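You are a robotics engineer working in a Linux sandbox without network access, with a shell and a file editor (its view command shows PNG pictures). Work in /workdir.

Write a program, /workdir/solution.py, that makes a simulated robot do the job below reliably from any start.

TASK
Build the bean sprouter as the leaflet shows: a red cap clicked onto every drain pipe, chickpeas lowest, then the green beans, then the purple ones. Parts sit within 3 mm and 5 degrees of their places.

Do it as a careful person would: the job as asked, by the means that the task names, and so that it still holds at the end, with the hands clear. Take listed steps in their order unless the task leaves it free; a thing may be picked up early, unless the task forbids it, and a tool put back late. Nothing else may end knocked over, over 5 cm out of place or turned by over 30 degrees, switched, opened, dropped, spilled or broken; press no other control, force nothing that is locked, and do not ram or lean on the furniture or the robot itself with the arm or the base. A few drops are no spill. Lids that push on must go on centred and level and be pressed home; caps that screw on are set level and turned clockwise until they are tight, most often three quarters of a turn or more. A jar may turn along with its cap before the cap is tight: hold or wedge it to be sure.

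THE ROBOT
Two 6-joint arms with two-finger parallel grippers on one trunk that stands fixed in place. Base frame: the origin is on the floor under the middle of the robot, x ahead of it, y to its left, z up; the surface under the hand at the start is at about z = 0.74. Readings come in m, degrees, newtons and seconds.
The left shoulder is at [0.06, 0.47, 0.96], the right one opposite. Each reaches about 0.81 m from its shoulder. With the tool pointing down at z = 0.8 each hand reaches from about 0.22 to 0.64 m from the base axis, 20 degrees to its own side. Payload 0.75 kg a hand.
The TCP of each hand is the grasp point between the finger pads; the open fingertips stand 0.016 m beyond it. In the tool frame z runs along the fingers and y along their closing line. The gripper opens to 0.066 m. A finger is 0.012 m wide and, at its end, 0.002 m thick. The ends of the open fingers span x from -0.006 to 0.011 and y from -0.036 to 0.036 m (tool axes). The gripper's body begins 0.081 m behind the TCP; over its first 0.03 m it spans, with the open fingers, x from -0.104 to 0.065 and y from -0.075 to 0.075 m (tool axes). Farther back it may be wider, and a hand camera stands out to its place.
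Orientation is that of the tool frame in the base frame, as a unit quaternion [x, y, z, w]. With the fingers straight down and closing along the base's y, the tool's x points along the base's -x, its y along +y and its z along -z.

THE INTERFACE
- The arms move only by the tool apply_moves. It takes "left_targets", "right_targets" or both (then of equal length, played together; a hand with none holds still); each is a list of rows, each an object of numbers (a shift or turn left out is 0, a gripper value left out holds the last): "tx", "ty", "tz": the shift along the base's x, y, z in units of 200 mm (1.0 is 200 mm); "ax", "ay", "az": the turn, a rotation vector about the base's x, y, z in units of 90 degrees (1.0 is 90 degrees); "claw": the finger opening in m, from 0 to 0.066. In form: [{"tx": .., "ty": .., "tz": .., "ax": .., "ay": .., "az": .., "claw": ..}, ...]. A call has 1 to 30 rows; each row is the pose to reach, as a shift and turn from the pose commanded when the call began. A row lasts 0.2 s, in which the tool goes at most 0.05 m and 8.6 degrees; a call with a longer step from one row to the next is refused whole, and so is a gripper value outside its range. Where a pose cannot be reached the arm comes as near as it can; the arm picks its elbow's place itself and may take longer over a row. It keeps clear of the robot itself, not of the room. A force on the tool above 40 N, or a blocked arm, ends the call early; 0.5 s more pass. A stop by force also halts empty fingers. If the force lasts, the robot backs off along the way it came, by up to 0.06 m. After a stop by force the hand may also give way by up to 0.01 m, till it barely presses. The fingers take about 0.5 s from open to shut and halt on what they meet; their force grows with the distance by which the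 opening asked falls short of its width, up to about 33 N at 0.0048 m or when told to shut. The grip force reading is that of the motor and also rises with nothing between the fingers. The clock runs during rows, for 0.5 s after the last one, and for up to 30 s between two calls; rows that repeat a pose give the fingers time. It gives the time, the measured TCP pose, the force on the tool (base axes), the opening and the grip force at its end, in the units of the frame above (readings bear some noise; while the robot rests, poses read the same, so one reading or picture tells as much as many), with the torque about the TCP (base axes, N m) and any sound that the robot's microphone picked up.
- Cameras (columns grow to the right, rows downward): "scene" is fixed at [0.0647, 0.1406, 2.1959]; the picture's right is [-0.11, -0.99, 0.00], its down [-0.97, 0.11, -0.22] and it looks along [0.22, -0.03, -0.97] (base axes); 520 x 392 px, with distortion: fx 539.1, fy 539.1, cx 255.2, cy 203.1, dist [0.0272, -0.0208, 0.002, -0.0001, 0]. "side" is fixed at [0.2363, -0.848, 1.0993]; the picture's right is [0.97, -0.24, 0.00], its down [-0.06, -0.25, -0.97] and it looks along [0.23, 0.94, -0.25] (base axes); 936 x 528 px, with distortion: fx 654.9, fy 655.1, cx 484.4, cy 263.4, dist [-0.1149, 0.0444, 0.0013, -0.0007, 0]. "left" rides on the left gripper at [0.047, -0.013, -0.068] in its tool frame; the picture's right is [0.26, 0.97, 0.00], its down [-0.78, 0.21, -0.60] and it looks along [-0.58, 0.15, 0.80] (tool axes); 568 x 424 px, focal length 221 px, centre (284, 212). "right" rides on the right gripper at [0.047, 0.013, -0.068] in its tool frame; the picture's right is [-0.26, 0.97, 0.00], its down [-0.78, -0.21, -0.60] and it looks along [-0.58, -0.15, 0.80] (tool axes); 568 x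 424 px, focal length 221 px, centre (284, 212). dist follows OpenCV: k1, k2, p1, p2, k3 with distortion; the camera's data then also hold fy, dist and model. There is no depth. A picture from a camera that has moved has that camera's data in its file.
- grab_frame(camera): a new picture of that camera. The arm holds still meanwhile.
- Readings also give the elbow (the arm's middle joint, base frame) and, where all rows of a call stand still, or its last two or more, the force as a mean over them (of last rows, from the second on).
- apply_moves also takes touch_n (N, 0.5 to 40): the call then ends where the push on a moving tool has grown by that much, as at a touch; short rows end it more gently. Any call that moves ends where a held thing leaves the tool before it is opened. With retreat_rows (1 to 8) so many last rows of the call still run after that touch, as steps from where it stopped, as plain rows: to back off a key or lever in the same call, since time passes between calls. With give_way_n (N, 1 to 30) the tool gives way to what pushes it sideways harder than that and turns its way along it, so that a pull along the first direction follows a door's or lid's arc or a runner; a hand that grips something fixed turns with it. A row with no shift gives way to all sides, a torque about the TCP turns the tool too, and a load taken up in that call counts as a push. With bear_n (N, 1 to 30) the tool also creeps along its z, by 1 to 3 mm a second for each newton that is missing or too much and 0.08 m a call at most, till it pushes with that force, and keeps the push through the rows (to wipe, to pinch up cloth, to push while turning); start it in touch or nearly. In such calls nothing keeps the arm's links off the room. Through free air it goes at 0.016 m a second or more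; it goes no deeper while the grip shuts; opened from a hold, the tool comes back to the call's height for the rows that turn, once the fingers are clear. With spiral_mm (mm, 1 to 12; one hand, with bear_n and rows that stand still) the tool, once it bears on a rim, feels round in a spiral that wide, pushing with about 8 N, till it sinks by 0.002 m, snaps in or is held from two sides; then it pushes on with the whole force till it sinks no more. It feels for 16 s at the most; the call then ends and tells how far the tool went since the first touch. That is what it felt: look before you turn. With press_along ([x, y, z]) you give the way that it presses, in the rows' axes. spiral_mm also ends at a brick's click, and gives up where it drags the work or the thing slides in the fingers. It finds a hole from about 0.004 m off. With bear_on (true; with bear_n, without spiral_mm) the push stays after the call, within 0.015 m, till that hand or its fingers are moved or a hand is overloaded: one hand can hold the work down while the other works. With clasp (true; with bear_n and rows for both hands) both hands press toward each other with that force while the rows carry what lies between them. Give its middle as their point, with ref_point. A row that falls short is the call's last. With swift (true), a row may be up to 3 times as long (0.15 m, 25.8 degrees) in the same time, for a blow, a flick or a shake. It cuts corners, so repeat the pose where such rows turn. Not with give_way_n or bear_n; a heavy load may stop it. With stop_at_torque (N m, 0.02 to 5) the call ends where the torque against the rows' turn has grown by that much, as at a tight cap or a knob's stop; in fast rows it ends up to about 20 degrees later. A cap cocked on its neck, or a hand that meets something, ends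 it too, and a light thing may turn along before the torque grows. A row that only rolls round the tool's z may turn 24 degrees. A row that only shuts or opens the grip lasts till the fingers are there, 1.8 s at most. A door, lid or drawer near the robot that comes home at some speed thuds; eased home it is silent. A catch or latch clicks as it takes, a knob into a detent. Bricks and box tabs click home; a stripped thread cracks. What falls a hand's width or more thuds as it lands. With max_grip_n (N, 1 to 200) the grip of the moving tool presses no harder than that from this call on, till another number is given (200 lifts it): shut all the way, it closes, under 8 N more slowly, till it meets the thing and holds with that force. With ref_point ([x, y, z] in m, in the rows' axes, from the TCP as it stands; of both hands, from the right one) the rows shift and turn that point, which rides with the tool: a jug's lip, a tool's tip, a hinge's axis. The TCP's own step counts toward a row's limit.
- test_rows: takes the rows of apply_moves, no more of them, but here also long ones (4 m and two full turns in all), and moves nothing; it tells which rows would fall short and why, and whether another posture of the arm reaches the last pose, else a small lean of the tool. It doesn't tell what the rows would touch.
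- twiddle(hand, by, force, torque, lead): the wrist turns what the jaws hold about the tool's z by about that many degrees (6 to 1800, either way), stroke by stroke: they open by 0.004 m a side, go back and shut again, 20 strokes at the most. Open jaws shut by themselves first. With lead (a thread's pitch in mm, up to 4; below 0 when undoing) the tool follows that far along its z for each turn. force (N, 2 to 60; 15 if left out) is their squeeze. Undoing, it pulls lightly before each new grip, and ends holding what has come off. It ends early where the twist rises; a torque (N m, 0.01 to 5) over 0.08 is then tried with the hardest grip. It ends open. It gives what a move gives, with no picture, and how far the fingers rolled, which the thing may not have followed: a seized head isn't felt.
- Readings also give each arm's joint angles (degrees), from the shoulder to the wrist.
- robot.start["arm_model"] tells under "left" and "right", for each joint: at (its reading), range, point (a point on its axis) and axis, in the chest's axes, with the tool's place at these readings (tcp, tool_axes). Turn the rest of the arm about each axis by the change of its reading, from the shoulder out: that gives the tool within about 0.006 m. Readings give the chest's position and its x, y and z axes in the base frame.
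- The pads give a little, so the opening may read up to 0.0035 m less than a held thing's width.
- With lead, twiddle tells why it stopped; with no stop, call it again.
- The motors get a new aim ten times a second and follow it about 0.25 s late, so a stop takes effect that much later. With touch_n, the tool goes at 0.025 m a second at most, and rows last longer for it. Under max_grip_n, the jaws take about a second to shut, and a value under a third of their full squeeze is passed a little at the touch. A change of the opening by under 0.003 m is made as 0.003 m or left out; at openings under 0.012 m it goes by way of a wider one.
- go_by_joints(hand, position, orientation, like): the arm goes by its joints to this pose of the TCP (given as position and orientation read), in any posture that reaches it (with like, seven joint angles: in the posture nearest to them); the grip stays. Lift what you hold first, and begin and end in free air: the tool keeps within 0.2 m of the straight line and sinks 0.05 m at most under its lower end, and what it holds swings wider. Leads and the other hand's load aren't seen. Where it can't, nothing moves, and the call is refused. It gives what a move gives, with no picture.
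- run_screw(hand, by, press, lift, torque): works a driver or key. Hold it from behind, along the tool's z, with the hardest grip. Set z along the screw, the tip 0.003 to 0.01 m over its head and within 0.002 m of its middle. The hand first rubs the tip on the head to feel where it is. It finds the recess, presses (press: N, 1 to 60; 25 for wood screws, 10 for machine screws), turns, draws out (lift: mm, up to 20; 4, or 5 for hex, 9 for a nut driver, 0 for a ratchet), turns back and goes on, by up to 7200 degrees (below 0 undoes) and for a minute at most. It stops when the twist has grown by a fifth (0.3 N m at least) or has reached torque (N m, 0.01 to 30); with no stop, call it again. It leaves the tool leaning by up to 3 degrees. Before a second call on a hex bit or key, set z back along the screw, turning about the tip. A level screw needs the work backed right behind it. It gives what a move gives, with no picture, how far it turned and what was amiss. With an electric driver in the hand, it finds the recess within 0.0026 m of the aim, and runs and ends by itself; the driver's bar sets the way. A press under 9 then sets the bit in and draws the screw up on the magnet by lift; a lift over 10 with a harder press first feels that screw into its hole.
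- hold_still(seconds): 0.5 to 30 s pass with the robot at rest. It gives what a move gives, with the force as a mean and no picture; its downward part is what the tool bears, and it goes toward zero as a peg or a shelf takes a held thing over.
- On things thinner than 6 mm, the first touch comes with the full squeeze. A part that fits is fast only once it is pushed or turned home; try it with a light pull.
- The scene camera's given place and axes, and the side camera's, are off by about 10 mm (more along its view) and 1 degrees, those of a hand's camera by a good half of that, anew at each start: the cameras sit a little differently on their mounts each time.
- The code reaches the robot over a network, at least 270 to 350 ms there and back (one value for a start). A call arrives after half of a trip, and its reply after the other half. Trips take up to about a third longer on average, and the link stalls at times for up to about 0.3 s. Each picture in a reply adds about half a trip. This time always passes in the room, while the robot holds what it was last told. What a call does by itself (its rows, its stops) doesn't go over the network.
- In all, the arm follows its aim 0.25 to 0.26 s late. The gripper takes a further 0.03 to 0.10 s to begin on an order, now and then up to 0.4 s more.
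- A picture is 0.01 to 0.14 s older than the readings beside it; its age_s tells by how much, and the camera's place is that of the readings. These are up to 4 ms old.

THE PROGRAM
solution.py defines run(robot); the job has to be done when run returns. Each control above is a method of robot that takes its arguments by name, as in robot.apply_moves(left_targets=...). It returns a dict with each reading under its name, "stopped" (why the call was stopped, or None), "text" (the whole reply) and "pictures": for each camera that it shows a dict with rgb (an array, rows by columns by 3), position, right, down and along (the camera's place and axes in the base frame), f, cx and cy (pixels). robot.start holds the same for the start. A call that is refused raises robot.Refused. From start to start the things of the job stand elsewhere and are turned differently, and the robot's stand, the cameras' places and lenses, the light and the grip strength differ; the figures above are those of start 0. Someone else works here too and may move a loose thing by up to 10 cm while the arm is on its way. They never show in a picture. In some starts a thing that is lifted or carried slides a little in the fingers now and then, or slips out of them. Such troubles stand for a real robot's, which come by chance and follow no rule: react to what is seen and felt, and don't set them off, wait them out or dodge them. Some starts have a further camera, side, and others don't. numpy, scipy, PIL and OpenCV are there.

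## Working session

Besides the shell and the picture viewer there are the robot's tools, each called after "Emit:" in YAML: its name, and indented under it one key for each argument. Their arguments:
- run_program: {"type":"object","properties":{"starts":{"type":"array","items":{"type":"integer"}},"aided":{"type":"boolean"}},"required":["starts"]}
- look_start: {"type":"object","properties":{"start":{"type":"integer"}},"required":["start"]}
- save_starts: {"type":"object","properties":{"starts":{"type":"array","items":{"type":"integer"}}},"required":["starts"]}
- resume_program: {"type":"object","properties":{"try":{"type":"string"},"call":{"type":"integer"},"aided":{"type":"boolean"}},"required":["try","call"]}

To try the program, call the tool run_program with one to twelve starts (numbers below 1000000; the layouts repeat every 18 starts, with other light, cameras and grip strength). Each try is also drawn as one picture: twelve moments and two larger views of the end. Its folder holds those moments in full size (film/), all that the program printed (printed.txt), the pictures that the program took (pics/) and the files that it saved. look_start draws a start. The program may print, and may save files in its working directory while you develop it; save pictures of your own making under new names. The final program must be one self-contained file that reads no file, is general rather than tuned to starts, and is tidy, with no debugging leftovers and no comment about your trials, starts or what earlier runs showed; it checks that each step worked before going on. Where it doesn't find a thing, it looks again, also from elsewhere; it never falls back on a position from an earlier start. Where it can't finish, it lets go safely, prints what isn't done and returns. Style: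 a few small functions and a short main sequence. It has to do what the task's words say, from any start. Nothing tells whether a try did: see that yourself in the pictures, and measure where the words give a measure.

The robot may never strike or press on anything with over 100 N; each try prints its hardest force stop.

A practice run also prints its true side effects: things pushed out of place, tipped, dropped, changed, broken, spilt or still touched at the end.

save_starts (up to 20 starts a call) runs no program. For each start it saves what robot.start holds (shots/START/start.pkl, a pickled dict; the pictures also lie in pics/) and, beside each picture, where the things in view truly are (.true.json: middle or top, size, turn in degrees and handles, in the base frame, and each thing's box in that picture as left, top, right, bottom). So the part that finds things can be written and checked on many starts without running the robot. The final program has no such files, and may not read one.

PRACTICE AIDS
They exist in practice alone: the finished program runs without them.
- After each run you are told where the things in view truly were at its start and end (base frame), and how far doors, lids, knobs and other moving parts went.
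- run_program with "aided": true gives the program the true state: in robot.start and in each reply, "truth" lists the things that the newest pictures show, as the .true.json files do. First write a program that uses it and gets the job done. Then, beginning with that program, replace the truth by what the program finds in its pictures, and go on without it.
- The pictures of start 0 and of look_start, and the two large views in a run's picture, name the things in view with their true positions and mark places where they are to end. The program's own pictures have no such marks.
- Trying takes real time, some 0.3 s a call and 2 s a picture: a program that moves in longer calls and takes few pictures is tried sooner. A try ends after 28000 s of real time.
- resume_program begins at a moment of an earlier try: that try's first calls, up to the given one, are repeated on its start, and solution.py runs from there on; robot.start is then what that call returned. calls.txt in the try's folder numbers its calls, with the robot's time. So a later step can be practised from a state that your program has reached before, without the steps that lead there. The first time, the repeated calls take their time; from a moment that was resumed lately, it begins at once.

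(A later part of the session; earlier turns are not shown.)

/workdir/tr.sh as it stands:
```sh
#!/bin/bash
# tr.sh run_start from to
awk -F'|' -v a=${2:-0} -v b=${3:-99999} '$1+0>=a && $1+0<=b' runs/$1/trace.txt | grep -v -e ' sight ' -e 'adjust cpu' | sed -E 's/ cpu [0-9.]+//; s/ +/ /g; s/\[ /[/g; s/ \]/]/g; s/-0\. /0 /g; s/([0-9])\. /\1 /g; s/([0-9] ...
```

```bash
cd /workdir && ./tr.sh 029_start128 150 400 200 | grep -v -e settle | tail -90
```

```text
186 refit right False chickpea sieve [583 -103 770] lean 2.1 q 0.76 err [41.3 6.7 4.4] tilt 0 moved [0 0 0] 
186 PRINT Trouble with the chickpea sieve: the chickpea sieve has moved.
187 grip 66.00 66.10
193 refit left False chickpea sieve [354 47 797] lean 0.0 q 0.00 moved [0 0 0] 
195 refit left False chickpea sieve [354 47 797] lean 0.0 q 0.00 moved [0 0 0] 
197 refit left False tier [354 47 801] lean 0.0 q 0.00 err [28.6 16.2 0] tilt 0 moved [0 0 0] TRUE rel [0 0 0] tilt 0
199 refit left False tier [354 47 801] lean 0.0 q 0.00 err [28.6 16.2 0] tilt 0 moved [0 0 0] TRUE rel [0 0 0] tilt 0
201 refit left True tier [341 14 801] lean 0.5 q 0.48 err [15.7 -17 0.5] tilt 0 moved [-12.9 -33 0.5] TRUE rel [0 0 0] tilt 0
201 stack moved [-13 -33.3 0]
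203 refit left True tier [339 14 802] lean 0.6 q 0.51 err [14.4 -16.6 0.6] tilt 0 moved [-1.1 0.8 0.6] TRUE rel [0 0 0] tilt 0
203 stack moved [-1.4 0.4 0]
203 sway [0 -0] true [1 -1]
208 refit right True chickpea sieve [583 -103 770] lean 2.0 q 0.76 err [40.6 6.6 4.1] tilt 0 moved [20.6 16.4 4.1] 
208 plan chickpea sieve 1.12 right tilt 12
210 refit right False tier [339 14 801] lean 0.0 q 0.00 err [14.3 -16.7 0] tilt 0 moved [0 0 0] TRUE rel [0 0 0] tilt 0
212 refit right False tier [339 14 801] lean 0.0 q 0.00 err [14.3 -16.7 0] tilt 0 moved [0 0 0] TRUE rel [0 0 0] tilt 0
214 refit right True tier [363 67 806] lean 0.8 q 0.60 err [37.6 36.1 5] tilt 0 moved [23.6 52.7 5] 
214 stack moved [23.1 53 0]
216 refit right True tier [362 63 805] lean 1.0 q 0.51 err [37 32.4 3.5] tilt 0 moved [0 -3.9 3.5] TRUE rel [0 0 0] tilt 0
216 stack moved [-0.7 -3.8 0]
216 sway [0 0] true [1 -1]
218 refit right False chickpea sieve [583 -103 770] lean 2.0 q 0.76 err [40.6 6.6 4.1] tilt 0 moved [0 0 0] 
218 PRINT Trouble with the chickpea sieve: the chickpea sieve has moved.
219 grip 66.00 66.10
224 refit left False chickpea sieve [362 63 797] lean 0.0 q 0.00 moved [0 0 0] 
226 refit left False chickpea sieve [362 63 797] lean 0.0 q 0.00 moved [0 0 0] 
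228 refit left False tier [362 63 801] lean 0.0 q 0.00 err [36.6 32.5 0] tilt 0 moved [0 0 0] TRUE rel [0 0 0] tilt 0
230 refit left False tier [362 63 801] lean 0.0 q 0.00 err [36.6 32.5 0] tilt 0 moved [0 0 0] TRUE rel [0 0 0] tilt 0
232 refit left True tier [341 13 800] lean 0.4 q 0.54 err [16.3 -17.7 -1.2] tilt 0 moved [-20.2 -50.3 -1.2] 
232 stack moved [-20.4 -50 0]
234 refit left False tier [341 13 801] lean 0.0 q 0.00 err [16.2 -17.5 0] tilt 0 moved [0 0 0] TRUE rel [0 0 0] tilt 0
236 refit left True tier [341 14 801] lean 0.3 q 0.46 err [15.7 -17.5 -0] tilt 0 moved [-0.6 0.1 -0] TRUE rel [0 0 0] tilt 0
236 stack moved [-0.5 0 0]
236 sway [0 -0] true [1 -1]
241 refit right True chickpea sieve [583 -103 770] lean 2.1 q 0.76 err [41.2 6.7 4.2] tilt 0 moved [21.2 16.5 4.2] 
241 plan chickpea sieve 1.13 right tilt 12
243 refit right False tier [341 13 801] lean 0.0 q 0.00 err [15.8 -17.6 0] tilt 0 moved [0 0 0] TRUE rel [0 0 0] tilt 0
245 refit right False tier [341 13 801] lean 0.0 q 0.00 err [15.8 -17.6 0] tilt 0 moved [0 0 0] TRUE rel [0 0 0] tilt 0
247 refit right True tier [357 54 808] lean 0.4 q 0.57 err [32.1 22.9 6.7] tilt 0 moved [16.5 40.4 6.7] TRUE rel [0 0 0] tilt 0
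247 stack moved [16.2 40.5 0]
249 refit right True tier [357 52 806] lean 0.9 q 0.48 err [32.4 20.9 4.9] tilt 0 moved [0.8 -2.1 4.9] TRUE rel [0 0 0] tilt 0
249 stack moved [0.1 -2 0]
249 sway [0 0] true [1 -1]
251 refit right False chickpea sieve [583 -103 770] lean 2.1 q 0.76 err [41.2 6.7 4.2] tilt 0 moved [0 0 0] 
251 PRINT Trouble with the chickpea sieve: the chickpea sieve has moved.
252 grip 66.00 66.10
257 refit left False chickpea sieve [357 52 797] lean 0.0 q 0.00 moved [0 0 0] 
259 refit left False chickpea sieve [357 52 797] lean 0.0 q 0.00 moved [0 0 0] 
261 refit left False tier [357 52 801] lean 0.0 q 0.00 err [32 20.9 0] tilt 0 moved [0 0 0] TRUE rel [0 0 0] tilt 0
263 refit left False tier [357 52 801] lean 0.0 q 0.00 err [32 20.9 0] tilt 0 moved [0 0 0] TRUE rel [0 0 0] tilt 0
265 refit left True tier [341 14 801] lean 0.3 q 0.48 err [15.8 -17.4 0.4] tilt 0 moved [-16.3 -38.3 0.4] TRUE rel [0 0 0] tilt 0
265 stack moved [-16.2 -38.5 0]
267 refit left True tier [340 14 801] lean 0.5 q 0.47 err [14.7 -16.7 0.1] tilt 0 moved [-0.9 1 0.1] TRUE rel [0 0 0] tilt 0
267 stack moved [-1.2 0.7 0]
267 sway [0 -0] true [1 -1]
272 refit right True chickpea sieve [583 -103 770] lean 2.1 q 0.76 err [41.4 6.7 4.1] tilt 0 moved [21.4 16.5 4.1] 
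272 plan chickpea sieve 1.13 right tilt 12
274 refit right False tier [340 14 801] lean 0.0 q 0.00 err [14.6 -16.9 0] tilt 0 moved [0 0 0] TRUE rel [0 0 0] tilt 0
276 refit right False tier [340 14 801] lean 0.0 q 0.00 err [14.6 -16.9 0] tilt 0 moved [0 0 0] TRUE rel [0 0 0] tilt 0
278 refit right True tier [357 54 808] lean 0.4 q 0.59 err [32.3 23.1 6.9] tilt 0 moved [17.9 39.9 6.9] TRUE rel [0 0 0] tilt 0
278 stack moved [17.6 40 0]
280 refit right True tier [357 52 806] lean 0.9 q 0.48 err [32.3 20.9 4.9] tilt 0 moved [0.4 -2.3 4.9] TRUE rel [0 0 0] tilt 0
280 stack moved [-0.3 -2.2 0]
280 sway [0 0] true [1 -1]
282 refit right False chickpea sieve [583 -103 770] lean 2.1 q 0.76 err [41.4 6.7 4.1] tilt 0 moved [0 0 0] 
282 PRINT Trouble with the chickpea sieve: the chickpea sieve has moved.
283 grip 66.00 66.10
288 refit left False chickpea sieve [357 52 797] lean 0.0 q 0.00 moved [0 0 0] 
290 refit left False chickpea sieve [357 52 797] lean 0.0 q 0.00 moved [0 0 0] 
292 refit left False tier [357 52 801] lean 0.0 q 0.00 err [31.9 21 0] tilt 0 moved [0 0 0] TRUE rel [0 0 0] tilt 0
294 refit left False tier [357 52 801] lean 0.0 q 0.00 err [31.9 21 0] tilt 0 moved [0 0 0] TRUE rel [0 0 0] tilt 0
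296 refit left True tier [342 13 800] lean 0.4 q 0.58 err [16.5 -17.7 -1] tilt 0 moved [-15.2 -38.6 -1] TRUE rel [0 0 0] tilt 0
296 stack moved [-15.5 -38.7 0]
298 refit left True tier [341 14 800] lean 0.3 q 0.46 err [16.1 -17.2 -1.1] tilt 0 moved [-0.2 0.5 -1.1] TRUE rel [0 0 0] tilt 0
298 stack moved [-0.4 0.6 0]
298 sway [0 -0] true [1 -1]
303 refit right True chickpea sieve [583 -103 770] lean 2.1 q 0.77 err [41.4 6.6 4.3] tilt 0 moved [21.3 16.4 4.3] 
303 plan chickpea sieve 1.13 right tilt 12
305 refit right False tier [341 14 801] lean 0.0 q 0.00 err [16 -17.1 0] tilt 0 moved [0 0 0] TRUE rel [0 0 0] tilt 0
307 refit right False tier [341 14 801] lean 0.0 q 0.00 err [16 -17.1 0] tilt 0 moved [0 0 0] TRUE rel [0 0 0] tilt 0
309 refit right True tier [358 53 807] lean 0.5 q 0.57 err [33.5 21.9 6.3] tilt 0 moved [17.7 38.9 6.3] TRUE rel [0 0 0] tilt 0
309 stack moved [17.3 39.1 0]
311 refit right True tier [358 52 806] lean 0.9 q 0.48 err [32.8 21.3 4.8] tilt 0 moved [-0.2 -0.7 4.8] TRUE rel [0 0 0] tilt 0
311 stack moved [-0.9 -0.6 0]
311 sway [0 0] true [1 -1]
313 refit right False chickpea sieve [583 -103 770] lean 2.1 q 0.77 err [41.4 6.6 4.3] tilt 0 moved [0 0 0] 
313 PRINT Trouble with the chickpea sieve: the chickpea sieve has moved.
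314 grip 66.00 66.10
315 PRINT Stopped, as the chickpea sieve could not be put in. Not done: chickpea sieve, tier, cap, green sieve, tier, cap, purple sieve, tank, cap, lid.
318 PRINT calls 318 pics 114 real 1393
```

```bash
cd /workdir && cat src/a_head.py src/b_view.py
```

```text
"""Builds the bean sprouter in the leaflet's order.

The scene camera finds the parts roughly. Each arm then learns its own errors by looking at them from many sides,
and measures every part from close by: before it is taken, in the fingers, and once it is in its place.
Lying caps are first stood on their mouths. A cap counts as done when it is heard to click.
"""
from contextlib import suppress
from dataclasses import dataclass, replace

import cv2
import numpy as np
from numpy.linalg import inv
from scipy import ndimage
from scipy.optimize import least_squares
from scipy.signal import fftconvolve
from scipy.spatial.transform import Rotation

MM = 0.001
DEG = np.pi / 180
X, Y, Z = np.eye(3)
SKEW = np.pad(np.cross(np.eye(3), np.eye(3)[:, None]), ((0, 0), (0, 1), (0, 1)))
TABLE, BOARD = 0.740, 0.752


class Failed(Exception):
    """A step that did not work out."""


# ---------------------------------------------------------------- geometry

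def norm(vector):
    return np.sqrt(np.einsum("...i,...i", vector, vector))


def unit(vector):
    return vector / (norm(vector)[..., None] + 1e-30)


def angle(a, b):
    return np.arctan2(norm(np.cross(a, b)), (a * b).sum(-1))


def shift(vector):
    """Poses (4 x 4) that shift by the given vectors."""
    pose = np.tile(np.eye(4), np.shape(vector)[:-1] + (1, 1))
    pose[..., :3, 3] = vector
    return pose


def turn(vector):
    """Poses that turn by the given rotation vectors."""
    by = norm(vector)[..., None, None]
    skew = np.tensordot(unit(np.asarray(vector)), SKEW, 1)
    return np.eye(4) + np.sin(by) * skew + (1 - np.cos(by)) * skew @ skew


def spin(axis, by):
    return turn(np.multiply.outer(by, axis))


def swing(a, b):
    """The smallest turn that takes direction a to direction b."""
    axis = np.cross(a, b)
    return spin(unit(axis) if norm(axis) > 1e-9 else X, angle(a, b))


def rotvec(pose):
    return Rotation.from_matrix(pose[..., :3, :3]).as_rotvec()


def origin(pose):
    return pose[..., :3, 3]


def carry(pose, points):
    """The points, moved by one pose or by each of many."""
    offset = origin(pose)[..., None, :] if pose.ndim > 2 else origin(pose)
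    return points @ np.swapaxes(pose[..., :3, :3], -1, -2) + offset


def product(*sets):
    """Every way of chaining one pose of each set."""
    poses = np.eye(4)[None]
    for more in sets:
        poses = (poses[:, None] @ np.reshape(more, (-1, 4, 4))).reshape(-1, 4, 4)
    return poses


def ring(count):
    return spin(Z, np.arange(count) * 2 * np.pi / count)


# ---------------------------------------------------------------- the parts

@dataclass
class Shape:
    """A round part in mm: circles (r, z) that show as edges, solid rings (r0, r1, z0, z1)
    and discs (r, z) with their tint (the logarithms of red and of blue over green)."""
    radius: float
    height: float
    circles: tuple
    solids: tuple
    tints: tuple = ()
    clear: bool = False
    rough: bool = False

    @property
    def contrast(self):
        return 3.0 if self.clear else 8.0


WHITE, WOOD = (0.01, -0.03), (0.22, -0.33)
RIMS = (56, 44), (53, 44), (56, 6.4), (53, 11.2), (48.7, 8.3), (48.6, 4.3)
WALLS = (53, 56, 7, 44), (49, 52, 0, 8), (0, 52, 0, 3), (0, 4, 0, 18)
PIPE_TOP, CAP_TOP = (3.4, 18), (6, 28)
SIEVE = 47.5, 28, ((46.3, 8), (47.9, 8), (48, 1), (15.1, 28), (10.4, 28)), ((0, 47.5, 0, 7), (0, 15, 0, 28))
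SHAPES = {
    "tank": Shape(56, 44, (*RIMS, PIPE_TOP), WALLS, ((45, 20, (-0.42, 0.25)),)),
    "green sieve": Shape(*SIEVE, ((45, 10, (-0.18, -0.44)),), rough=True),
    "purple sieve": Shape(*SIEVE, ((45, 10, (0.37, 0.06)),), rough=True),
    "lid": Shape(57, 36, ((57.4, 9), (13, 35)), ((0, 57, 6, 9), (0, 13, 22, 35)), ((55, 9, WHITE), (11, 35, WOOD))),
    "base": Shape(62, 45, ((57, 45), (53, 45), (53, 6), (62, 0)), ((53, 57, 0, 45),), ((45, 20, WHITE),)),
    "chickpea sieve": Shape(*SIEVE, ((45, 10, (0.17, -0.33)),), rough=True),
    "tier": Shape(56, 44, (*RIMS, (52, 6), PIPE_TOP), WALLS, clear=True),
    "cap": Shape(9, 24, ((9, 0), (9, 21), (6, 24)), ((0, 9, 0, 24),)),
}
BOWLS = "base", "tier", "tank"
SIEVES = "chickpea sieve", "green sieve", "purple sieve"


@dataclass(eq=False)
class Part:
    """A part's place: the middle of its foot (a cap's mouth) and its axis from there up."""
    kind: str
    foot: np.ndarray
    axis: np.ndarray
    quality: float = 0.0
    capped: bool = False

    @property
    def shape(self):
        shape = SHAPES[self.kind]
        return replace(shape, circles=shape.circles[:-1] + (CAP_TOP,)) if self.capped else shape

    @property
    def top(self):
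        return self.foot + self.axis * self.shape.height * MM

    @property
    def middle(self):
        return (self.foot + self.top) / 2

    @property
    def lean(self):
        return angle(self.axis, Z)

    @property
    def frame(self):
        """A pose at the foot with z along the axis and y level."""
        return shift(self.foot) @ spin(Z, np.arctan2(self.axis[1], self.axis[0])) @ spin(Y, self.lean)

    def moved(self, pose):
        return replace(self, foot=carry(pose, self.foot), axis=pose[:3, :3] @ self.axis)

    def onto(self, other):
        """The smallest move that takes this part to another's place."""
        return shift(other.middle) @ swing(self.axis, other.axis) @ shift(-self.middle)

    def outline(self, count):
        """Points on the part's circles, and the circles' directions there."""
        out = (swing(Z, self.axis) @ ring(count))[:, :3, 0]
        points = [self.foot + (r * out + z * self.axis) * MM for r, z in self.shape.circles]
        return np.array(points), np.cross(self.axis, out)

    def hides(self, points, eye):
        """Which of the points lie behind the part's opaque rings, as seen from the eye."""
        axes = self.frame[:3, :3]
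        start = (points - self.foot) @ axes / MM
        ray = (eye - points) @ axes / MM
        flat = ray[..., :2] / np.maximum(ray[..., 2:], 1e-6)
        nearest = start[..., 2] - (start[..., :2] * flat).sum(-1) / ((flat ** 2).sum(-1) + 1e-9)
        hidden = np.zeros(nearest.shape, bool)
        for r0, r1, z0, z1 in () if self.shape.clear else self.shape.solids:
            low = np.maximum(start[..., 2] + 1.0, z0)
            at = [norm(start[..., :2] + flat * (z - start[..., 2])[..., None])
                  for z in (low, np.full_like(low, z1), np.clip(nearest, low, z1))]
            hidden |= (low < z1) & (at[2] < r1 - 0.1) & (np.maximum(at[0], at[1]) > r0 + 0.1)
        return hidden

    def distance(self, points):
        """How far the points are from the part, at the least."""
        local = (points - self.foot) / MM
        z = local @ self.axis
        r = norm(local - z[..., None] * self.axis)
        return MM * np.min([np.maximum(np.maximum(r - r1, r0 - r if r0 else -r1), np.maximum(z - z1, z0 - z))
                            for r0, r1, z0, z1 in self.shape.solids], 0)


# ---------------------------------------------------------------- pictures

GOOD, FAIR = 0.45, 0.35


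def camera_pose(picture):
    pose = shift(picture["position"])
    pose[:3, :3] = Rotation.from_matrix(np.c_[picture["right"], picture["down"], picture["along"]]).as_matrix()
    return pose


class View:
    """A picture with its camera's pose; `free` marks what the fingers do not cover."""

    def __init__(self, picture, pose, joints=None):
        rgb = picture["rgb"]
        self.pose, self.joints = pose, joints
        self.focal = np.array([picture["f"], picture.get("fy", picture["f"])])
        self.centre = np.array([picture["cx"], picture["cy"]])
        if "dist" in picture:
            lens = np.r_[np.c_[np.diag(self.focal), self.centre], [Z]]
            rgb = cv2.undistort(rgb, lens, np.array(picture["dist"], float))
        self.rgb = rgb.astype(np.float32)
        smooth = cv2.GaussianBlur(self.rgb, (0, 0), 1.0)
        bright = smooth.max(2)
        dark = (bright < 0.33 * np.percentile(bright, 95)) & (np.ptp(smooth, axis=2) < 0.4 * bright + 8)
        dark = ndimage.binary_opening(np.pad(dark, 3, mode="edge"), iterations=2)[3:-3, 3:-3]
        labels, _ = ndimage.label(dark)
        fingers = dark & np.isin(labels, labels[-1])
        self.free = ~ndimage.binary_dilation(fingers, iterations=3, border_value=1)

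    @property
    def eye(self):
        return origin(self.pose)

    def pixels(self, local):
        return local[..., :2] / np.maximum(local[..., 2:], 1e-3) * self.focal + self.centre

    def project(self, points):
        return self.pixels((points - self.eye) @ self.pose[:3, :3])

    def on_level(self, pixel, z):
        """Where the ray through a pixel meets the level z."""
        ray = self.pose[:3, :3] @ np.r_[(pixel - self.centre) / self.focal, 1]
        return self.eye + ray * (z - self.eye[2]) / ray[2]

    def balanced(self):
        """Takes the colour cast off the picture, going by its pale patches."""
        bright = self.rgb.max(2)
        pale = (np.ptp(self.rgb, axis=2) < 0.25 * bright) & (bright > 120) & (bright < 250)
        white = np.median(self.rgb[pale], 0) if pale.any() else np.ones(3)
        self.rgb = self.rgb * np.float32(white[1] / white)
        return self

    def sees(self, pixels):
        return sample(self.free.astype(np.float32), pixels) > 0.99


def sample(image, pixels):
    pixels = np.clip(pixels, -9, 9999).astype(np.float32)
    return cv2.remap(image, pixels[..., 0], pixels[..., 1], cv2.INTER_LINEAR)


def edge_strips(view, pixels, normals, offsets, blur):
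    """How sharply the colour changes across each circle, at offsets along its normals."""
    count = len(pixels[0])
    across = pixels[..., None, :] + offsets[:, None] * normals[..., None, :]
    across = across.reshape(-1, len(offsets), 2)
    seen = view.sees(across).reshape(-1, count, len(offsets))
    colour = sample(cv2.GaussianBlur(view.rgb, (0, 0), blur), across).reshape(seen.shape + (3,))
    slope = np.gradient(colour, offsets, axis=2) * seen[..., None]
    slope = ndimage.uniform_filter1d(slope, 5, axis=1, mode="wrap")
    return (norm(slope) * seen).reshape(-1, len(offsets)), seen.reshape(-1, len(offsets))


class RoundFit:
    """A part's circles in a picture, under a change (three shifts, two turns) of its guessed place."""

    def __init__(self, view, guess, spread, held):
        self.view, self.guess, self.held = view, guess, held
        self.change, self.sigma = np.zeros(5), np.repeat(spread, (2, 1, 2))
        self.axes, self.rng = swing(Z, guess.axis)[:3, :3], np.random.default_rng(0)

    def posed(self, more=0):
        change, guess = self.change + more, self.guess
        axis = turn(self.axes[:, :2] @ change[3:])[:3, :3] @ guess.axis
        pivot = guess.shape.circles[0][1] * MM
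        return replace(guess, foot=guess.foot + self.axes @ change[:3] + (guess.axis - axis) * pivot, axis=axis)

    def linearised(self):
        """The circles' pixels, their normals, how a change moves them along those, and which of them show."""
        view, part = self.view, self.posed()
        points, along = part.outline(180)
        pixels = view.project(points)
        normals = unit(view.project(points + 1e-4 * along) - pixels)[..., ::-1] * [1, -1]
        moves = [view.project(self.posed(1e-5 * step).outline(180)[0]) - pixels for step in np.eye(5)]
        slopes = np.stack([(move * normals).sum(-1).ravel() * 1e5 for move in moves], 1)
        shown = ~part.hides(points, view.eye) & view.sees(pixels)
        if self.held is not None:
            shown &= ~self.held.hides(points, view.eye)
        return pixels, normals, slopes, shown.ravel()

    def best_try(self, strips, offsets, slopes, search):
        """Of random changes, ever closer around the best ones, that which puts the circles on the most edges."""
        tries = self.rng.normal(size=(4000, 5)) * search
        for shrink in 0.4 * 0.7 ** np.arange(6):
            columns = np.interp(tries @ slopes.T, offsets, np.arange(len(offsets))).round().astype(int)
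            score = strips[np.arange(len(strips)), columns].mean(1)
            best = tries[np.argsort(0.002 * (((self.change + tries) / self.sigma) ** 2).sum(1) - score)[:30]]
            tries = np.r_[best, np.repeat(best, 25, 0) + self.rng.normal(size=(750, 5)) * search * shrink]
        return best[0]

    def search(self):
        """Brings the circles within a few pixels of their edges; tells whether enough of them shows."""
        search, reach = self.sigma, np.inf
        while reach >= 3:
            pixels, normals, slopes, shown = self.linearised()
            if shown.sum() < 40:
                return False
            reach = max(np.median(norm(slopes[shown] * search)), 1.0)
            blur, offsets = max(reach / 8, 0.7), np.linspace(-3 * reach - 5, 3 * reach + 5, 121)
            strips, seen = edge_strips(self.view, pixels, normals, offsets, blur)
            strips = strips * blur / (strips * blur + self.guess.shape.contrast)
            strips = strips - ndimage.gaussian_filter1d(strips, (4 * blur + 2) / (offsets[1] - offsets[0]), axis=1)
            self.change += self.best_try((strips * seen)[shown][::3], offsets, slopes[shown][::3], search)
            search = np.minimum(search, 0.3 * reach / np.sqrt((slopes[shown] ** 2).mean(0)))
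        return True

    def polish(self):
        """Draws the circles onto the nearest edges; gives the share of them that lies on one."""
        offsets = np.linspace(-2, 2, 17)
        for _ in range(3):
            pixels, normals, slopes, shown = self.linearised()
            strips, _ = edge_strips(self.view, pixels, normals, offsets, 0.6)
            peak, strength = offsets[strips.argmax(1)], strips.max(1)
            weight = shown * (abs(peak) < 2) * strength / (strength + self.guess.shape.contrast)
            pull = weight / (1 + (peak / 0.8) ** 2) / 10
            system = (slopes.T * pull) @ slopes + np.diag(self.sigma ** -2)
            self.change += np.linalg.solve(system, slopes.T @ (pull * peak) - self.change / self.sigma ** 2)
        return (weight * (abs(peak) <= 1)).sum() / max(shown.sum(), 150)


def fit_round(view, guess, spread, held=None):
    """Fits a part's circles to the picture; spread is the guess's doubt (across, along, lean)."""
    fit = RoundFit(view, guess, spread, held)
    if not fit.search():
        return replace(guess, quality=0.0)
    quality = fit.polish()
    return replace(fit.posed(), quality=quality)


def top_view(view, grid, level):
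    """The picture laid flat on a level, and where it shows anything."""
    pixels = view.project(grid + level * Z)
    return sample(view.rgb, pixels), view.sees(pixels)


def flat_grid(low, high, step):
    xs, ys = np.meshgrid(np.arange(low[0], high[0], step), np.arange(low[1], high[1], step), indexing="ij")
    return np.stack([xs, ys, 0 * xs], -1)


def ring_scores(view, shape, grid, level, blur=1.3):
    """For each place of the grid, how well the shape's circles fit the edges around it."""
    step = norm(grid[0, 1] - grid[0, 0]) / MM
    offsets = np.arange(-int(70 / step), int(70 / step) + 1) * step
    around = offsets[:, None] + 1j * offsets
    scores = []
    for r, z in shape.circles:
        image, seen = top_view(view, grid, level + z * MM)
        dx, dy = np.gradient(cv2.GaussianBlur(image, (0, 0), blur), axis=(0, 1))
        edges = ((dx + 1j * dy) ** 2).sum(-1) * ndimage.binary_erosion(seen, iterations=2)
        kernel = np.exp(-((abs(around) - r) / (blur * step)) ** 2 - 2j * np.angle(around))
        edges /= abs(edges) + (shape.contrast / 2 / blur) ** 2
        scores.append(fftconvolve(edges, kernel, "same").real / abs(kernel).sum())
    return np.mean(scores, 0)


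def tint_scores(view, grid, level, radius, tint):
    """For each place of the grid, how near the colour around it is to a tint."""
    size = 2 * int(0.75 * radius / norm(grid[0, 1] - grid[0, 0])) + 1
    logs = np.log(top_view(view, grid, level)[0] + 5)
    return np.exp(-(norm(cv2.blur(logs[..., ::2] - logs[..., 1:2], (size, size)) - tint) / 0.28) ** 2)


def part_scores(view, shape, grid, level):
    """For each place of the grid, how well edges, colours and grain suit the shape standing there."""
    scores = ring_scores(view, shape, grid, level).clip(0)
    for r, z, tint in shape.tints:
        scores *= tint_scores(view, grid, level + z * MM, r * MM, tint)
    if shape.rough:
        corners = cv2.cornerMinEigenVal(np.log(top_view(view, grid, level + 10 * MM)[0][..., 1] + 5), 3)
        scores *= cv2.blur(np.minimum(np.sqrt(abs(corners)) / 0.02, 1), (27, 27))
    return scores


def peaks(scores, count, apart):
    """The places of the highest scores that lie apart."""
    rows, columns = np.nonzero(scores == ndimage.maximum_filter(scores, apart))
    best = np.argsort(-scores[rows, columns])[:count]
    return rows[best], columns[best]


def find_round(view, guess, within, lean):
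    """Looks for a round part that stands within some distance of the guess."""
    grid = flat_grid(guess.foot - within - 0.07, guess.foot + within + 0.07, 2 * MM)
    scores = part_scores(view, guess.shape, grid, guess.foot[2])
    scores[norm((grid - guess.foot)[..., :2]) > within] = -1
    fits = [fit_round(view, replace(guess, foot=spot + guess.foot * Z), (5 * MM, 8 * MM, lean))
            for spot in grid[peaks(scores, 3, 7)]]
    return max(fits, key=lambda fit: fit.quality)
```

```bash
cd /workdir && head -60 runs/029_start128/trace.txt | cut -c1-330 | sed -E 's/ +/ /g'; cat dev.py; cat src/d_survey.py
```

```text
5|12 sight left (0, 0) tank [404. 238. 768.] lean 1.8 q 0.68 err [-5.5 0.7 -5.6] tilt 0 [ 3.5 5.2 -5.6] cpu 1.78
7|17 sight left (0, 25) base [544. 56. 763.] lean 0.1 q 0.76 err [-5.8 -5.1 1.3] tilt 0 [4.1 0.1 0.8] cpu 1.01
9|23 sight left (-80, 0) purple sieve [375. -95. 761.] lean 1.2 q 0.68 err [-7.2 1.7 -4.9] tilt 0 [-1. 4.7 -4.9] cpu 1.12
12|32 sight left (80, 0) tank [402. 227. 775.] lean 0.4 q 0.69 err [-6.6 -9.8 0.7] tilt 0 [ 1.5 -5. 0.4] cpu 1.58
14|37 sight left (40, 30) base [547. 59. 765.] lean 1.0 q 0.68 err [-2.8 -2.5 3. ] tilt 0 [4.4 2.8 1. ] cpu 1.03
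16|43 sight left (-40, 30) purple sieve [373. -98. 766.] lean 0.2 q 0.69 err [-9. -1.2 -0.3] tilt 0 [-0.5 0.7 1.5] cpu 1.24
19|52 sight left (130, 15) tank [405. 234. 775.] lean 0.5 q 0.66 err [-4.1 -3.3 1. ] tilt 0 [ 1.5 -0.2 0.5] cpu 1.54
22|64 sight left (-130, 15) base [544. 56. 763.] lean 0.6 q 0.68 err [-6.2 -5.4 1. ] tilt 0 [ 0.4 -0.1 -0.2] cpu 0.90
24|70 sight left (0, -20) purple sieve [ 375. -100. 764.] lean 0.2 q 0.70 err [-7.1 -2.8 -2.2] tilt 0 [-0.3 -0.8 -0.7] cpu 1.29
26|75 sight left (0, 0) tank [405. 234. 775.] lean 0.2 q 0.67 err [-3.8 -3.3 1. ] tilt 0 [ 0.1 -0. 0.1] cpu 1.57
28|80 sight left (60, 15) base [544. 56. 765.] lean 0.4 q 0.75 err [-5.8 -5.4 3.2] tilt 0 [ 0.7 -0.4 2. ] cpu 0.90
30|87 sight left (-60, 15) None None cpu 1.33
32|93 sight left (0, 0) tank [406. 233. 775.] lean 0.4 q 0.68 err [-3.3 -3.7 1.2] tilt 0 [-0.4 -0. 0.2] cpu 1.48
32|93 adjust cpu 0.11 [(array([-0.4, -0.1, 0.1, 0.2, -0.4, -0.2, -0. , 0.1, -1. , -0.6, 1.1, 0.8, -0.1, 0.1, -0.1]), array([0.3, 0.2, 0.9, 0.5, 0.2]))] [ 0. -0.1 -0.6 0.3 0.2 -0.1]
36|104 sight right (0, 0) lid [ 399. -256. 777.] lean 2.6 q 0.80 err [-7.4 6.8 7.2] tilt 0 [1.7 8.9 7.2] cpu 1.15
38|108 sight right (0, 25) purple sieve [ 355. -155. 761.] lean 1.4 q 0.62 err [-7.6 -4.8 -5.1] tilt 0 [-21.3 -55.1 -3.1] cpu 1.40
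40|114 sight right (-80, 0) base [554. 92. 767.] lean 1.1 q 0.63 err [ 3.5 30.7 4.6] tilt 0 [14.5 52.7 3.4] cpu 0.93
42|121 sight right (80, 0) lid [ 429. -215. 769.] lean 1.1 q 0.74 err [23.2 48.4 -0.8] tilt 0 [-15.2 21.5 -0.3] cpu 1.08
44|125 sight right (40, 30) purple sieve [402. -98. 770.] lean 2.0 q 0.63 err [39. 51.6 3.9] tilt 0 [3.5 8.2 6.4] cpu 1.59
46|132 sight right (-40, 30) base [567. 58. 762.] lean 1.5 q 0.60 err [16.8 -2.6 0.3] tilt 0 [ 7. 3.8 -1.4] cpu 1.10
49|141 sight right (130, 15) lid [ 428. -244. 768.] lean 0.9 q 0.75 err [21.8 19.2 -2.4] tilt 0 [-17.7 -4.7 -2.1] cpu 1.11
52|151 sight right (-130, 15) purple sieve [ 374. -128. 763.] lean 0.9 q 0.68 err [10.7 22.5 -2.5] tilt 0 [-25.2 -17.7 -1.3] cpu 1.52
54|159 sight right (0, -20) base [574. 55. 760.] lean 1.5 q 0.61 err [23.8 -6.2 -1.8] tilt 0 [ 9. 4. -3.3] cpu 0.93
56|165 sight right (0, 0) lid [ 438. -245. 771.] lean 0.9 q 0.80 err [31.6 17.6 0.6] tilt 0 [-0.5 2.8 0.5] cpu 1.11
58|170 sight right (60, 15) purple sieve [ 399. -118. 766.] lean 1.2 q 0.62 err [36.1 32.4 -0.1] tilt 0 [-1.1 -2.9 1.5] cpu 1.72
60|178 sight right (-60, 15) base [569. 52. 763.] lean 0.3 q 0.58 err [18.9 -8.9 0.5] tilt 0 [ 2.5 3.4 -1.1] cpu 1.23
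60|178 adjust cpu 0.39 [(array([ 0.4, 0. , -0.2, 0.2, -0.3, -0.1, -0.1, 0.1, -0.4, -0.3, 1.3, 0.9, 0.2, -2.4, 0.1]), array([0.7, 1. , 1.1, 0.7, 0.3])), (array([-0.8, 1.3, -5. , -1.3, 4. , -0.1, 0.3, -1.7, 1.8, 0.8, 0.5, 0.5, -1.5, 2.8, -3.7]), array([11.4, 6.4, 1.8, 0.8, 1.3]))] [ 0.7 -0.3 -0.1 0.7 0.8 -1.8
60|178 STEP base
65|196 refit left True base [568. 49. 763.] lean 0.9 q 0.69 err [ 17.5 -12.4 1.1] tilt 0 moved [ 2.9 -1.5 0.6] cpu 0.75
67|200 refit left True base [567. 50. 764.] lean 0.9 q 0.59 err [ 17. -11.4 2.3] tilt 0 moved [-0.6 1.4 1.2] cpu 0.27
69|205 settle 1 [-1. 0.3 1.2] [ 0.1 0.3 -0. ]
70|207 settle 0 [-0.5 0.3 -0.1] [ 0.1 0.1 -0.2]
71|209 grip 0.00 9.10
73|215 down [-0.5 3.4 -5.1] [0.6 0.2 0.1] False
74|217 down [0.2 2. 0.3] [ 0.3 -0.1 0. ] False
75|218 grip 27.00 26.90
76|221 release (array([340.3, 17.2, 740.1]), [], 'F', [0.1, 0.8, -0.1])
78|224 refit left True base [342. 15. 763.] lean 1.5 q 0.66 err [ 17.1 -16.7 0.6] tilt 0 moved [ 2.2 -1.5 -0. ] cpu 0.65
80|226 refit left True base [343. 15. 763.] lean 1.2 q 0.61 err [ 17.5 -17.2 0.5] tilt 0 moved [ 0.3 -0.6 -0.1] cpu 0.21
84|236 refit right False base [342. 15. 763.] lean 1.5 q 0.66 err [ 17.1 -16.7 0.6] tilt 0 moved [0. 0. 0.] cpu 0.22
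86|240 refit right False base [342. 15. 763.] lean 1.5 q 0.66 err [ 17.1 -16.7 0.6] tilt 0 moved [0. 0. 0.] cpu 0.22
86|240 DONE base real 399
86|240 STEP tier
91|251 refit left True tier [567. 221. 775.] lean 0.3 q 0.64 err [ 12.7 -11. 1.4] tilt 0 moved [-0.7 1.1 1.4] cpu 1.46
91|251 plan tier 0.26 left tilt 0
93|256 refit left True base [341. 15. 762.] lean 0.2 q 0.64 err [ 16.5 -17.3 -0.2] tilt 0 moved [-0.2 -0.1 -0.7] TRUE rel [0. 0. 0.] tilt 0 cpu 0.23
93|256 stack moved [-0.4 -0.1 0. ]
93|256 sway [0. 0.] true [0. 0.]
95|260 refit left True tier [567. 220. 776.] lean 0.3 q 0.65 err [ 13. -11.5 1.7] tilt 0 moved [ 0.3 -0.7 0.2] cpu 0.43
96|263 settle 0 [ 0.2 0.3 -0.1] [ 0. -0.2 0. ]
100|270 settle 3 [ 0.9 -0.8 0.1] [-0.1 -0.1 -0.1]
101|272 grip 0.00 2.40
103|275 held tier [570. 223. 832.] lean 0.4 q 0.65 err [ 14.1 -11.9 1.6] tilt 0 shift [ 4.5 0.7 -0.2] [-0.2 -0.2 0. ] w 2.40
106|282 held tier [340. 15. 844.] lean 0.2 q 0.63 err [ 17.6 -16.9 -0.7] tilt 1 shift [-0. -0. -0.3] [ 0.2 0.1 -0. ] w 2.40
106|282 stack moved [0.7 0.3 0. ]
106|282 line tilt 0 True base [342. 15. 763.] lean 0.5 q 0.60 err [ 17.2 -16.8 0.6] tilt 0 moved [0.7 0.3 0.1] TRUE rel [-3. 0. 83.5] tilt 1 est [-2.8 -0.2 82.2]
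109|289 settle 3 [-0.5 0.6 -0.4] [0.1 0.2 0.2]
111|299 down 5 [0.5 0.9 1.3] [-0.1 0. -0.2] F [0.6, 0.0, -0.9]
112|301 grip 16.20 16.40
113|304 release (array([342.4, 15.8, 779.4]), array([ 0.3, 0.8, 39.4]), 'F', [0.6, 0.0, -0.9])
import glob,pickle,json,sys,time
for f in sorted(glob.glob('/workdir/src/*.py'))+['/workdir/hook.py']: exec(compile(open(f).read(),f,'exec'))
import builtins; print=builtins.print
from mont import mont
def load(d):
    D=pickle.load(open(d+'/log.pkl','rb'))
    files=sorted((f for f in glob.glob(d+'/pics/*.png') if not f.split('/')[-1].startswith('000_')),key=lambda f:int(f.split('/')[-1].split('_')[0]))[-len(D['log']):]
    for e,f in zip(D['log'],files+[None]*999):
        if 'png' in e['pic']: e['pic']['rgb']=cv2.imdecode(e['pic'].pop('png'),1)
        e['dir']=d; e['file']=f
    return D
def eview(e):
    if 'rgb' not in e['pic']: e['pic']['rgb']=cv2.imread(e['file'])[:,:,::-1]
    return View(e['pic'],e['pose'] if 'pose' in e else camera_pose(e['pic']),e.get('joints'))
class Fake:
    def __init__(s,start): s.start=start
def draw(view,parts,scale=1,crop=None,points=None):
    im=cv2.resize(view.rgb[:,:,::-1].astype(np.uint8),None,fx=scale,fy=scale,interpolation=cv2.INTER_CUBIC)
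    for p in parts:
        P=p.outline(40 if p.kind!='cap' else 16)[0]; uv=view.project(P); ok=~p.hides(P,view.eye) if p.kind!='cap' else np.ones(uv.shape[:2],bool)
        for u in uv[ok]: cv2.circle(im,tuple(np.clip((u+.5)*scale-.5,-99,9999).round().astype(int)),1,(255,0,255) if p.kind!='cap' else (0,255,0),-1)
    if points is not None:
        for u in view.project(points): cv2.circle(im,tuple(np.clip((u+.5)*scale-.5,-99,9999).round().astype(int)),1,(0,255,255),-1)
    if crop is not None: im=im[max(crop[1],0)*scale:crop[3]*scale,max(crop[0],0)*scale:crop[2]*scale]
    return im


# ---------------------------------------------------------------- the table as a whole

AREA = flat_grid((0.18, -0.68), (0.78, 0.68), 2.5 * MM)
BOARD_HALF = np.array([0.1675, 0.145])


def find_boards(view):
    """The poses of the two rectangles of a board's size that cover the most wood."""
    turns = spin(Z, np.arange(-30, 30.1, 1.5) * DEG)
    grids = [carry(shift(0.48 * X) @ pose, flat_grid((-0.4, -0.7), (0.4, 0.7), 2.5 * MM)) for pose in turns]
    wood = np.array([(tint_scores(view, grid, BOARD, 0, WOOD) - 0.6).clip(-0.1, 0.1) for grid in grids])
    wood = ndimage.uniform_filter(wood, np.r_[1, np.round(BOARD_HALF / (1.25 * MM)).astype(int) | 1])
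    for _ in range(2):
        way, row, column = np.unravel_index(wood.argmax(), wood.shape)
        yield shift(grids[way][row, column]) @ turns[way]
        wood -= [norm(grid - grids[way][row, column]) < 0.25 for grid in grids]


def spot_parts(view, bench, kinds):
    """The parts of the given kinds that a picture of the whole table shows beside the stack."""
    parts, free = [], bench.likely(AREA) * ~bench.behind_stack(view, AREA)
    for kind, shape in list(SHAPES.items())[:-1]:
        scores = free * part_scores(view, shape, AREA, BOARD) if kind in kinds else 0
        scores *= np.where(bench.over_boards(AREA) < 0, 0.6, 1) if kind == "base" else 1
        for _ in range(kinds.count(kind)):
            for other in parts:
                scores *= norm((AREA - other.foot)[..., :2]) > (shape.radius + other.shape.radius - 8) * MM
            spot = AREA[np.unravel_index(scores.argmax(), scores.shape)]
            if scores.max() > 0.05:
                parts.append(Part(kind, spot + bench.level(spot) * Z, Z, scores.max()))
    for pixel in red_spots(view, BOARD + 9 * MM) if "cap" in kinds else ():
        spot = view.on_level(pixel, BOARD + 9 * MM)
        if bench.likely(spot) > 0.3 and not bench.behind_stack(view, spot, 0):
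            parts.append(Part("cap", spot + (bench.level(spot) - spot[2]) * Z, Z, bench.likely(spot)))
    return parts
```

```bash
cd /workdir && for s in 115 127; do echo == $s; grep -n -B14 'stack is not' runs/029_start$s/trace.txt | grep -v settle | cut -c1-190 | sed -E 's/ +/ /g; s/ cpu [0-9.]+//' ; done
```

```text
== 115
90-150|413 !! apply_moves None ['heard: snap']
91-150|413 press 3 [-0.5 0.1 0.5] [ 0.2 -0. 0. ] True 16.80
92-151|415 grip 24.68 24.80
93-152|418 release (array([327.8, 35.8, 783.5]), array([-0.4, 0.2, 4.5]), 'F', [1.4, 4.7, 0.6])
94-152|418 DONE cap real 753
95-152|418 STEP chickpea sieve
96-157|431 refit right True chickpea sieve [ 542. -146. 766.] lean 0.4 q 0.75 err [ 0.9 -1.2 -0.1] tilt 0 moved [-5.5 3.8 -0.1]
97-157|431 plan chickpea sieve 0.85 right tilt 10
98-159|435 refit right False tier [328. 36. 801.] lean 0.0 q 0.00 err [ 1.2 -3.3 0. ] tilt 0 moved [0. 0. 0.] TRUE rel [0. 0. 0.] tilt 0
99-161|440 refit right False tier [328. 36. 801.] lean 0.0 q 0.00 err [ 1.2 -3.3 0. ] tilt 0 moved [0. 0. 0.] TRUE rel [0. 0. 0.] tilt 0
100-163|444 refit right True tier [327. 36. 801.] lean 0.9 q 0.45 err [ 0.3 -3.2 0.2] tilt 0 moved [-0.6 0.1 0.2] TRUE rel [0. 0. 0.] tilt 0
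101-163|444 stack moved [-1.3 0.2 0. ]
102-165|448 refit right False tier [327. 36. 801.] lean 0.0 q 0.00 err [-0.1 -3.2 0. ] tilt 0 moved [0. 0. 0.] TRUE rel [0. 0. 0.] tilt 0
103-167|452 refit right False tier [327. 36. 801.] lean 0.0 q 0.00 err [-0.1 -3.2 0. ] tilt 0 moved [0. 0. 0.] TRUE rel [0. 0. 0.] tilt 0
104:167|452 PRINT Trouble with the chickpea sieve: the stack is not to be found.
105-168|454 grip 66.00 65.90
106-174|468 refit right True chickpea sieve [ 543. -145. 766.] lean 0.3 q 0.75 err [2.3 0. 0.2] tilt 0 moved [-4.1 5.1 0.2]
107-174|468 plan chickpea sieve 0.90 right tilt 10
108-176|473 refit right False tier [327. 36. 801.] lean 0.0 q 0.00 err [-0.1 -3.2 0. ] tilt 0 moved [0. 0. 0.] TRUE rel [0. 0. 0.] tilt 0
109-178|477 refit right False tier [327. 36. 801.] lean 0.0 q 0.00 err [-0.1 -3.2 0. ] tilt 0 moved [0. 0. 0.] TRUE rel [0. 0. 0.] tilt 0
110-180|482 refit right False tier [327. 36. 801.] lean 0.0 q 0.00 err [-0.1 -3.2 0. ] tilt 0 moved [0. 0. 0.] TRUE rel [0. 0. 0.] tilt 0
111-182|488 refit right True tier [329. 37. 802.] lean 0.7 q 0.45 err [ 1.6 -2.2 0.9] tilt 0 moved [1.9 1. 0.9] TRUE rel [0. 0. 0.] tilt 0
112-182|488 stack moved [1.4 1. 0. ]
113-184|492 refit right False tier [328. 37. 801.] lean 0.0 q 0.00 err [ 1.3 -2.2 0. ] tilt 0 moved [0. 0. 0.] TRUE rel [0. 0. 0.] tilt 0
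114-186|496 refit right False tier [328. 37. 801.] lean 0.0 q 0.00 err [ 1.3 -2.2 0. ] tilt 0 moved [0. 0. 0.] TRUE rel [0. 0. 0.] tilt 0
115:186|496 PRINT Trouble with the chickpea sieve: the stack is not to be found.
== 127
83-142|393 grip 0.00 16.80
84-144|396 held cap [ 427. -351. 808.] lean 89.4 q 0.84 err [ 1.3 0.4 -0.2] tilt 89 shift [-0.6 0.5 -0. ] [ 0.2 0. -0.4] w 16.80
85-148|408 held cap [ 469. -349. 773.] lean 6.8 q 0.63 err [ 0.5 -0.3 -1.2] tilt 8 shift [ 0.1 0.3 -0.3] [ 0.6 -0.4 -1. ] w 16.80
86-150|412 down [-0.8 0.3 0.2] [0.1 0.1 0.1] False
87-151|414 grip 30.13 29.60
88-152|417 release (array([ 469.2, -351.3, 741.9]), array([ 140.2, -402.9, -37.1]), 'F', [-0.4, 0.6, -0.1])
89-154|421 refit right True cap [ 469. -350. 752.] lean 0.0 q 0.99 err [2.2 1.9 0.1] tilt 0 moved [ 0.1 1.2 -1.8]
90-154|421 plan cap 0.71 right tilt 10
91-156|426 refit right False tier [329. 52. 801.] lean 0.0 q 0.00 err [-2. 3.6 0. ] tilt 0 moved [0. 0. 0.] TRUE rel [0. 0. 0.] tilt 0
92-158|432 refit right False tier [329. 52. 801.] lean 0.0 q 0.00 err [-2. 3.6 0. ] tilt 0 moved [0. 0. 0.] TRUE rel [0. 0. 0.] tilt 0
93-160|437 refit right False tier [329. 52. 801.] lean 0.0 q 0.00 err [-2. 3.6 0. ] tilt 0 moved [0. 0. 0.] TRUE rel [0. 0. 0.] tilt 0
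94-162|442 refit right False tier [329. 52. 801.] lean 0.0 q 0.00 err [-2. 3.6 0. ] tilt 0 moved [0. 0. 0.] TRUE rel [0. 0. 0.] tilt 0
95-164|448 refit right False tier [329. 52. 801.] lean 0.0 q 0.00 err [-2. 3.6 0. ] tilt 0 moved [0. 0. 0.] TRUE rel [0. 0. 0.] tilt 0
96-166|453 refit right False tier [329. 52. 801.] lean 0.0 q 0.00 err [-2. 3.6 0. ] tilt 0 moved [0. 0. 0.] TRUE rel [0. 0. 0.] tilt 0
97:166|453 PRINT Trouble with the cap: the stack is not to be found.
--
141-227|602 press 2 [-0.3 0.1 -0.6] [-0.1 -0.3 -0. ] True 16.80
142-228|604 grip 25.19 24.80
143-229|607 release (array([329.6, 49.9, 782.4]), array([-0.2, -0. , 3.4]), 'F', [0.8, -0.6, 0.7])
144-229|607 DONE cap real 1152
145-229|607 STEP chickpea sieve
146-234|619 refit right True chickpea sieve [ 545. -100. 766.] lean 0.2 q 0.83 err [-0.2 2.9 0. ] tilt 0 moved [-0.3 -0.1 0. ]
147-234|619 plan chickpea sieve 1.03 right tilt 10
148-236|624 refit right False tier [330. 50. 801.] lean 0.0 q 0.00 err [-0.2 1.9 0. ] tilt 0 moved [0. 0. 0.] TRUE rel [0. 0. 0.] tilt 0
149-238|629 refit right False tier [330. 50. 801.] lean 0.0 q 0.00 err [-0.2 1.9 0. ] tilt 0 moved [0. 0. 0.] TRUE rel [0. 0. 0.] tilt 0
150-240|634 refit right False tier [330. 50. 801.] lean 0.0 q 0.00 err [-0.2 1.9 0. ] tilt 0 moved [0. 0. 0.] TRUE rel [0. 0. 0.] tilt 0
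151-242|640 refit right True tier [331. 48. 807.] lean 0.6 q 0.50 err [ 1.3 -0.3 6.3] tilt 0 moved [ 1.5 -2.4 6.3] TRUE rel [0. 0. 0.] tilt 0
152-242|640 stack moved [ 1.5 -2. 0. ]
153-244|645 refit right False tier [331. 48. 801.] lean 0.0 q 0.00 err [ 1.3 -0.1 0. ] tilt 0 moved [0. 0. 0.] TRUE rel [0. 0. 0.] tilt 0
154-246|650 refit right False tier [331. 48. 801.] lean 0.0 q 0.00 err [ 1.3 -0.1 0. ] tilt 0 moved [0. 0. 0.] TRUE rel [0. 0. 0.] tilt 0
155:246|650 PRINT Trouble with the chickpea sieve: the stack is not to be found.
```

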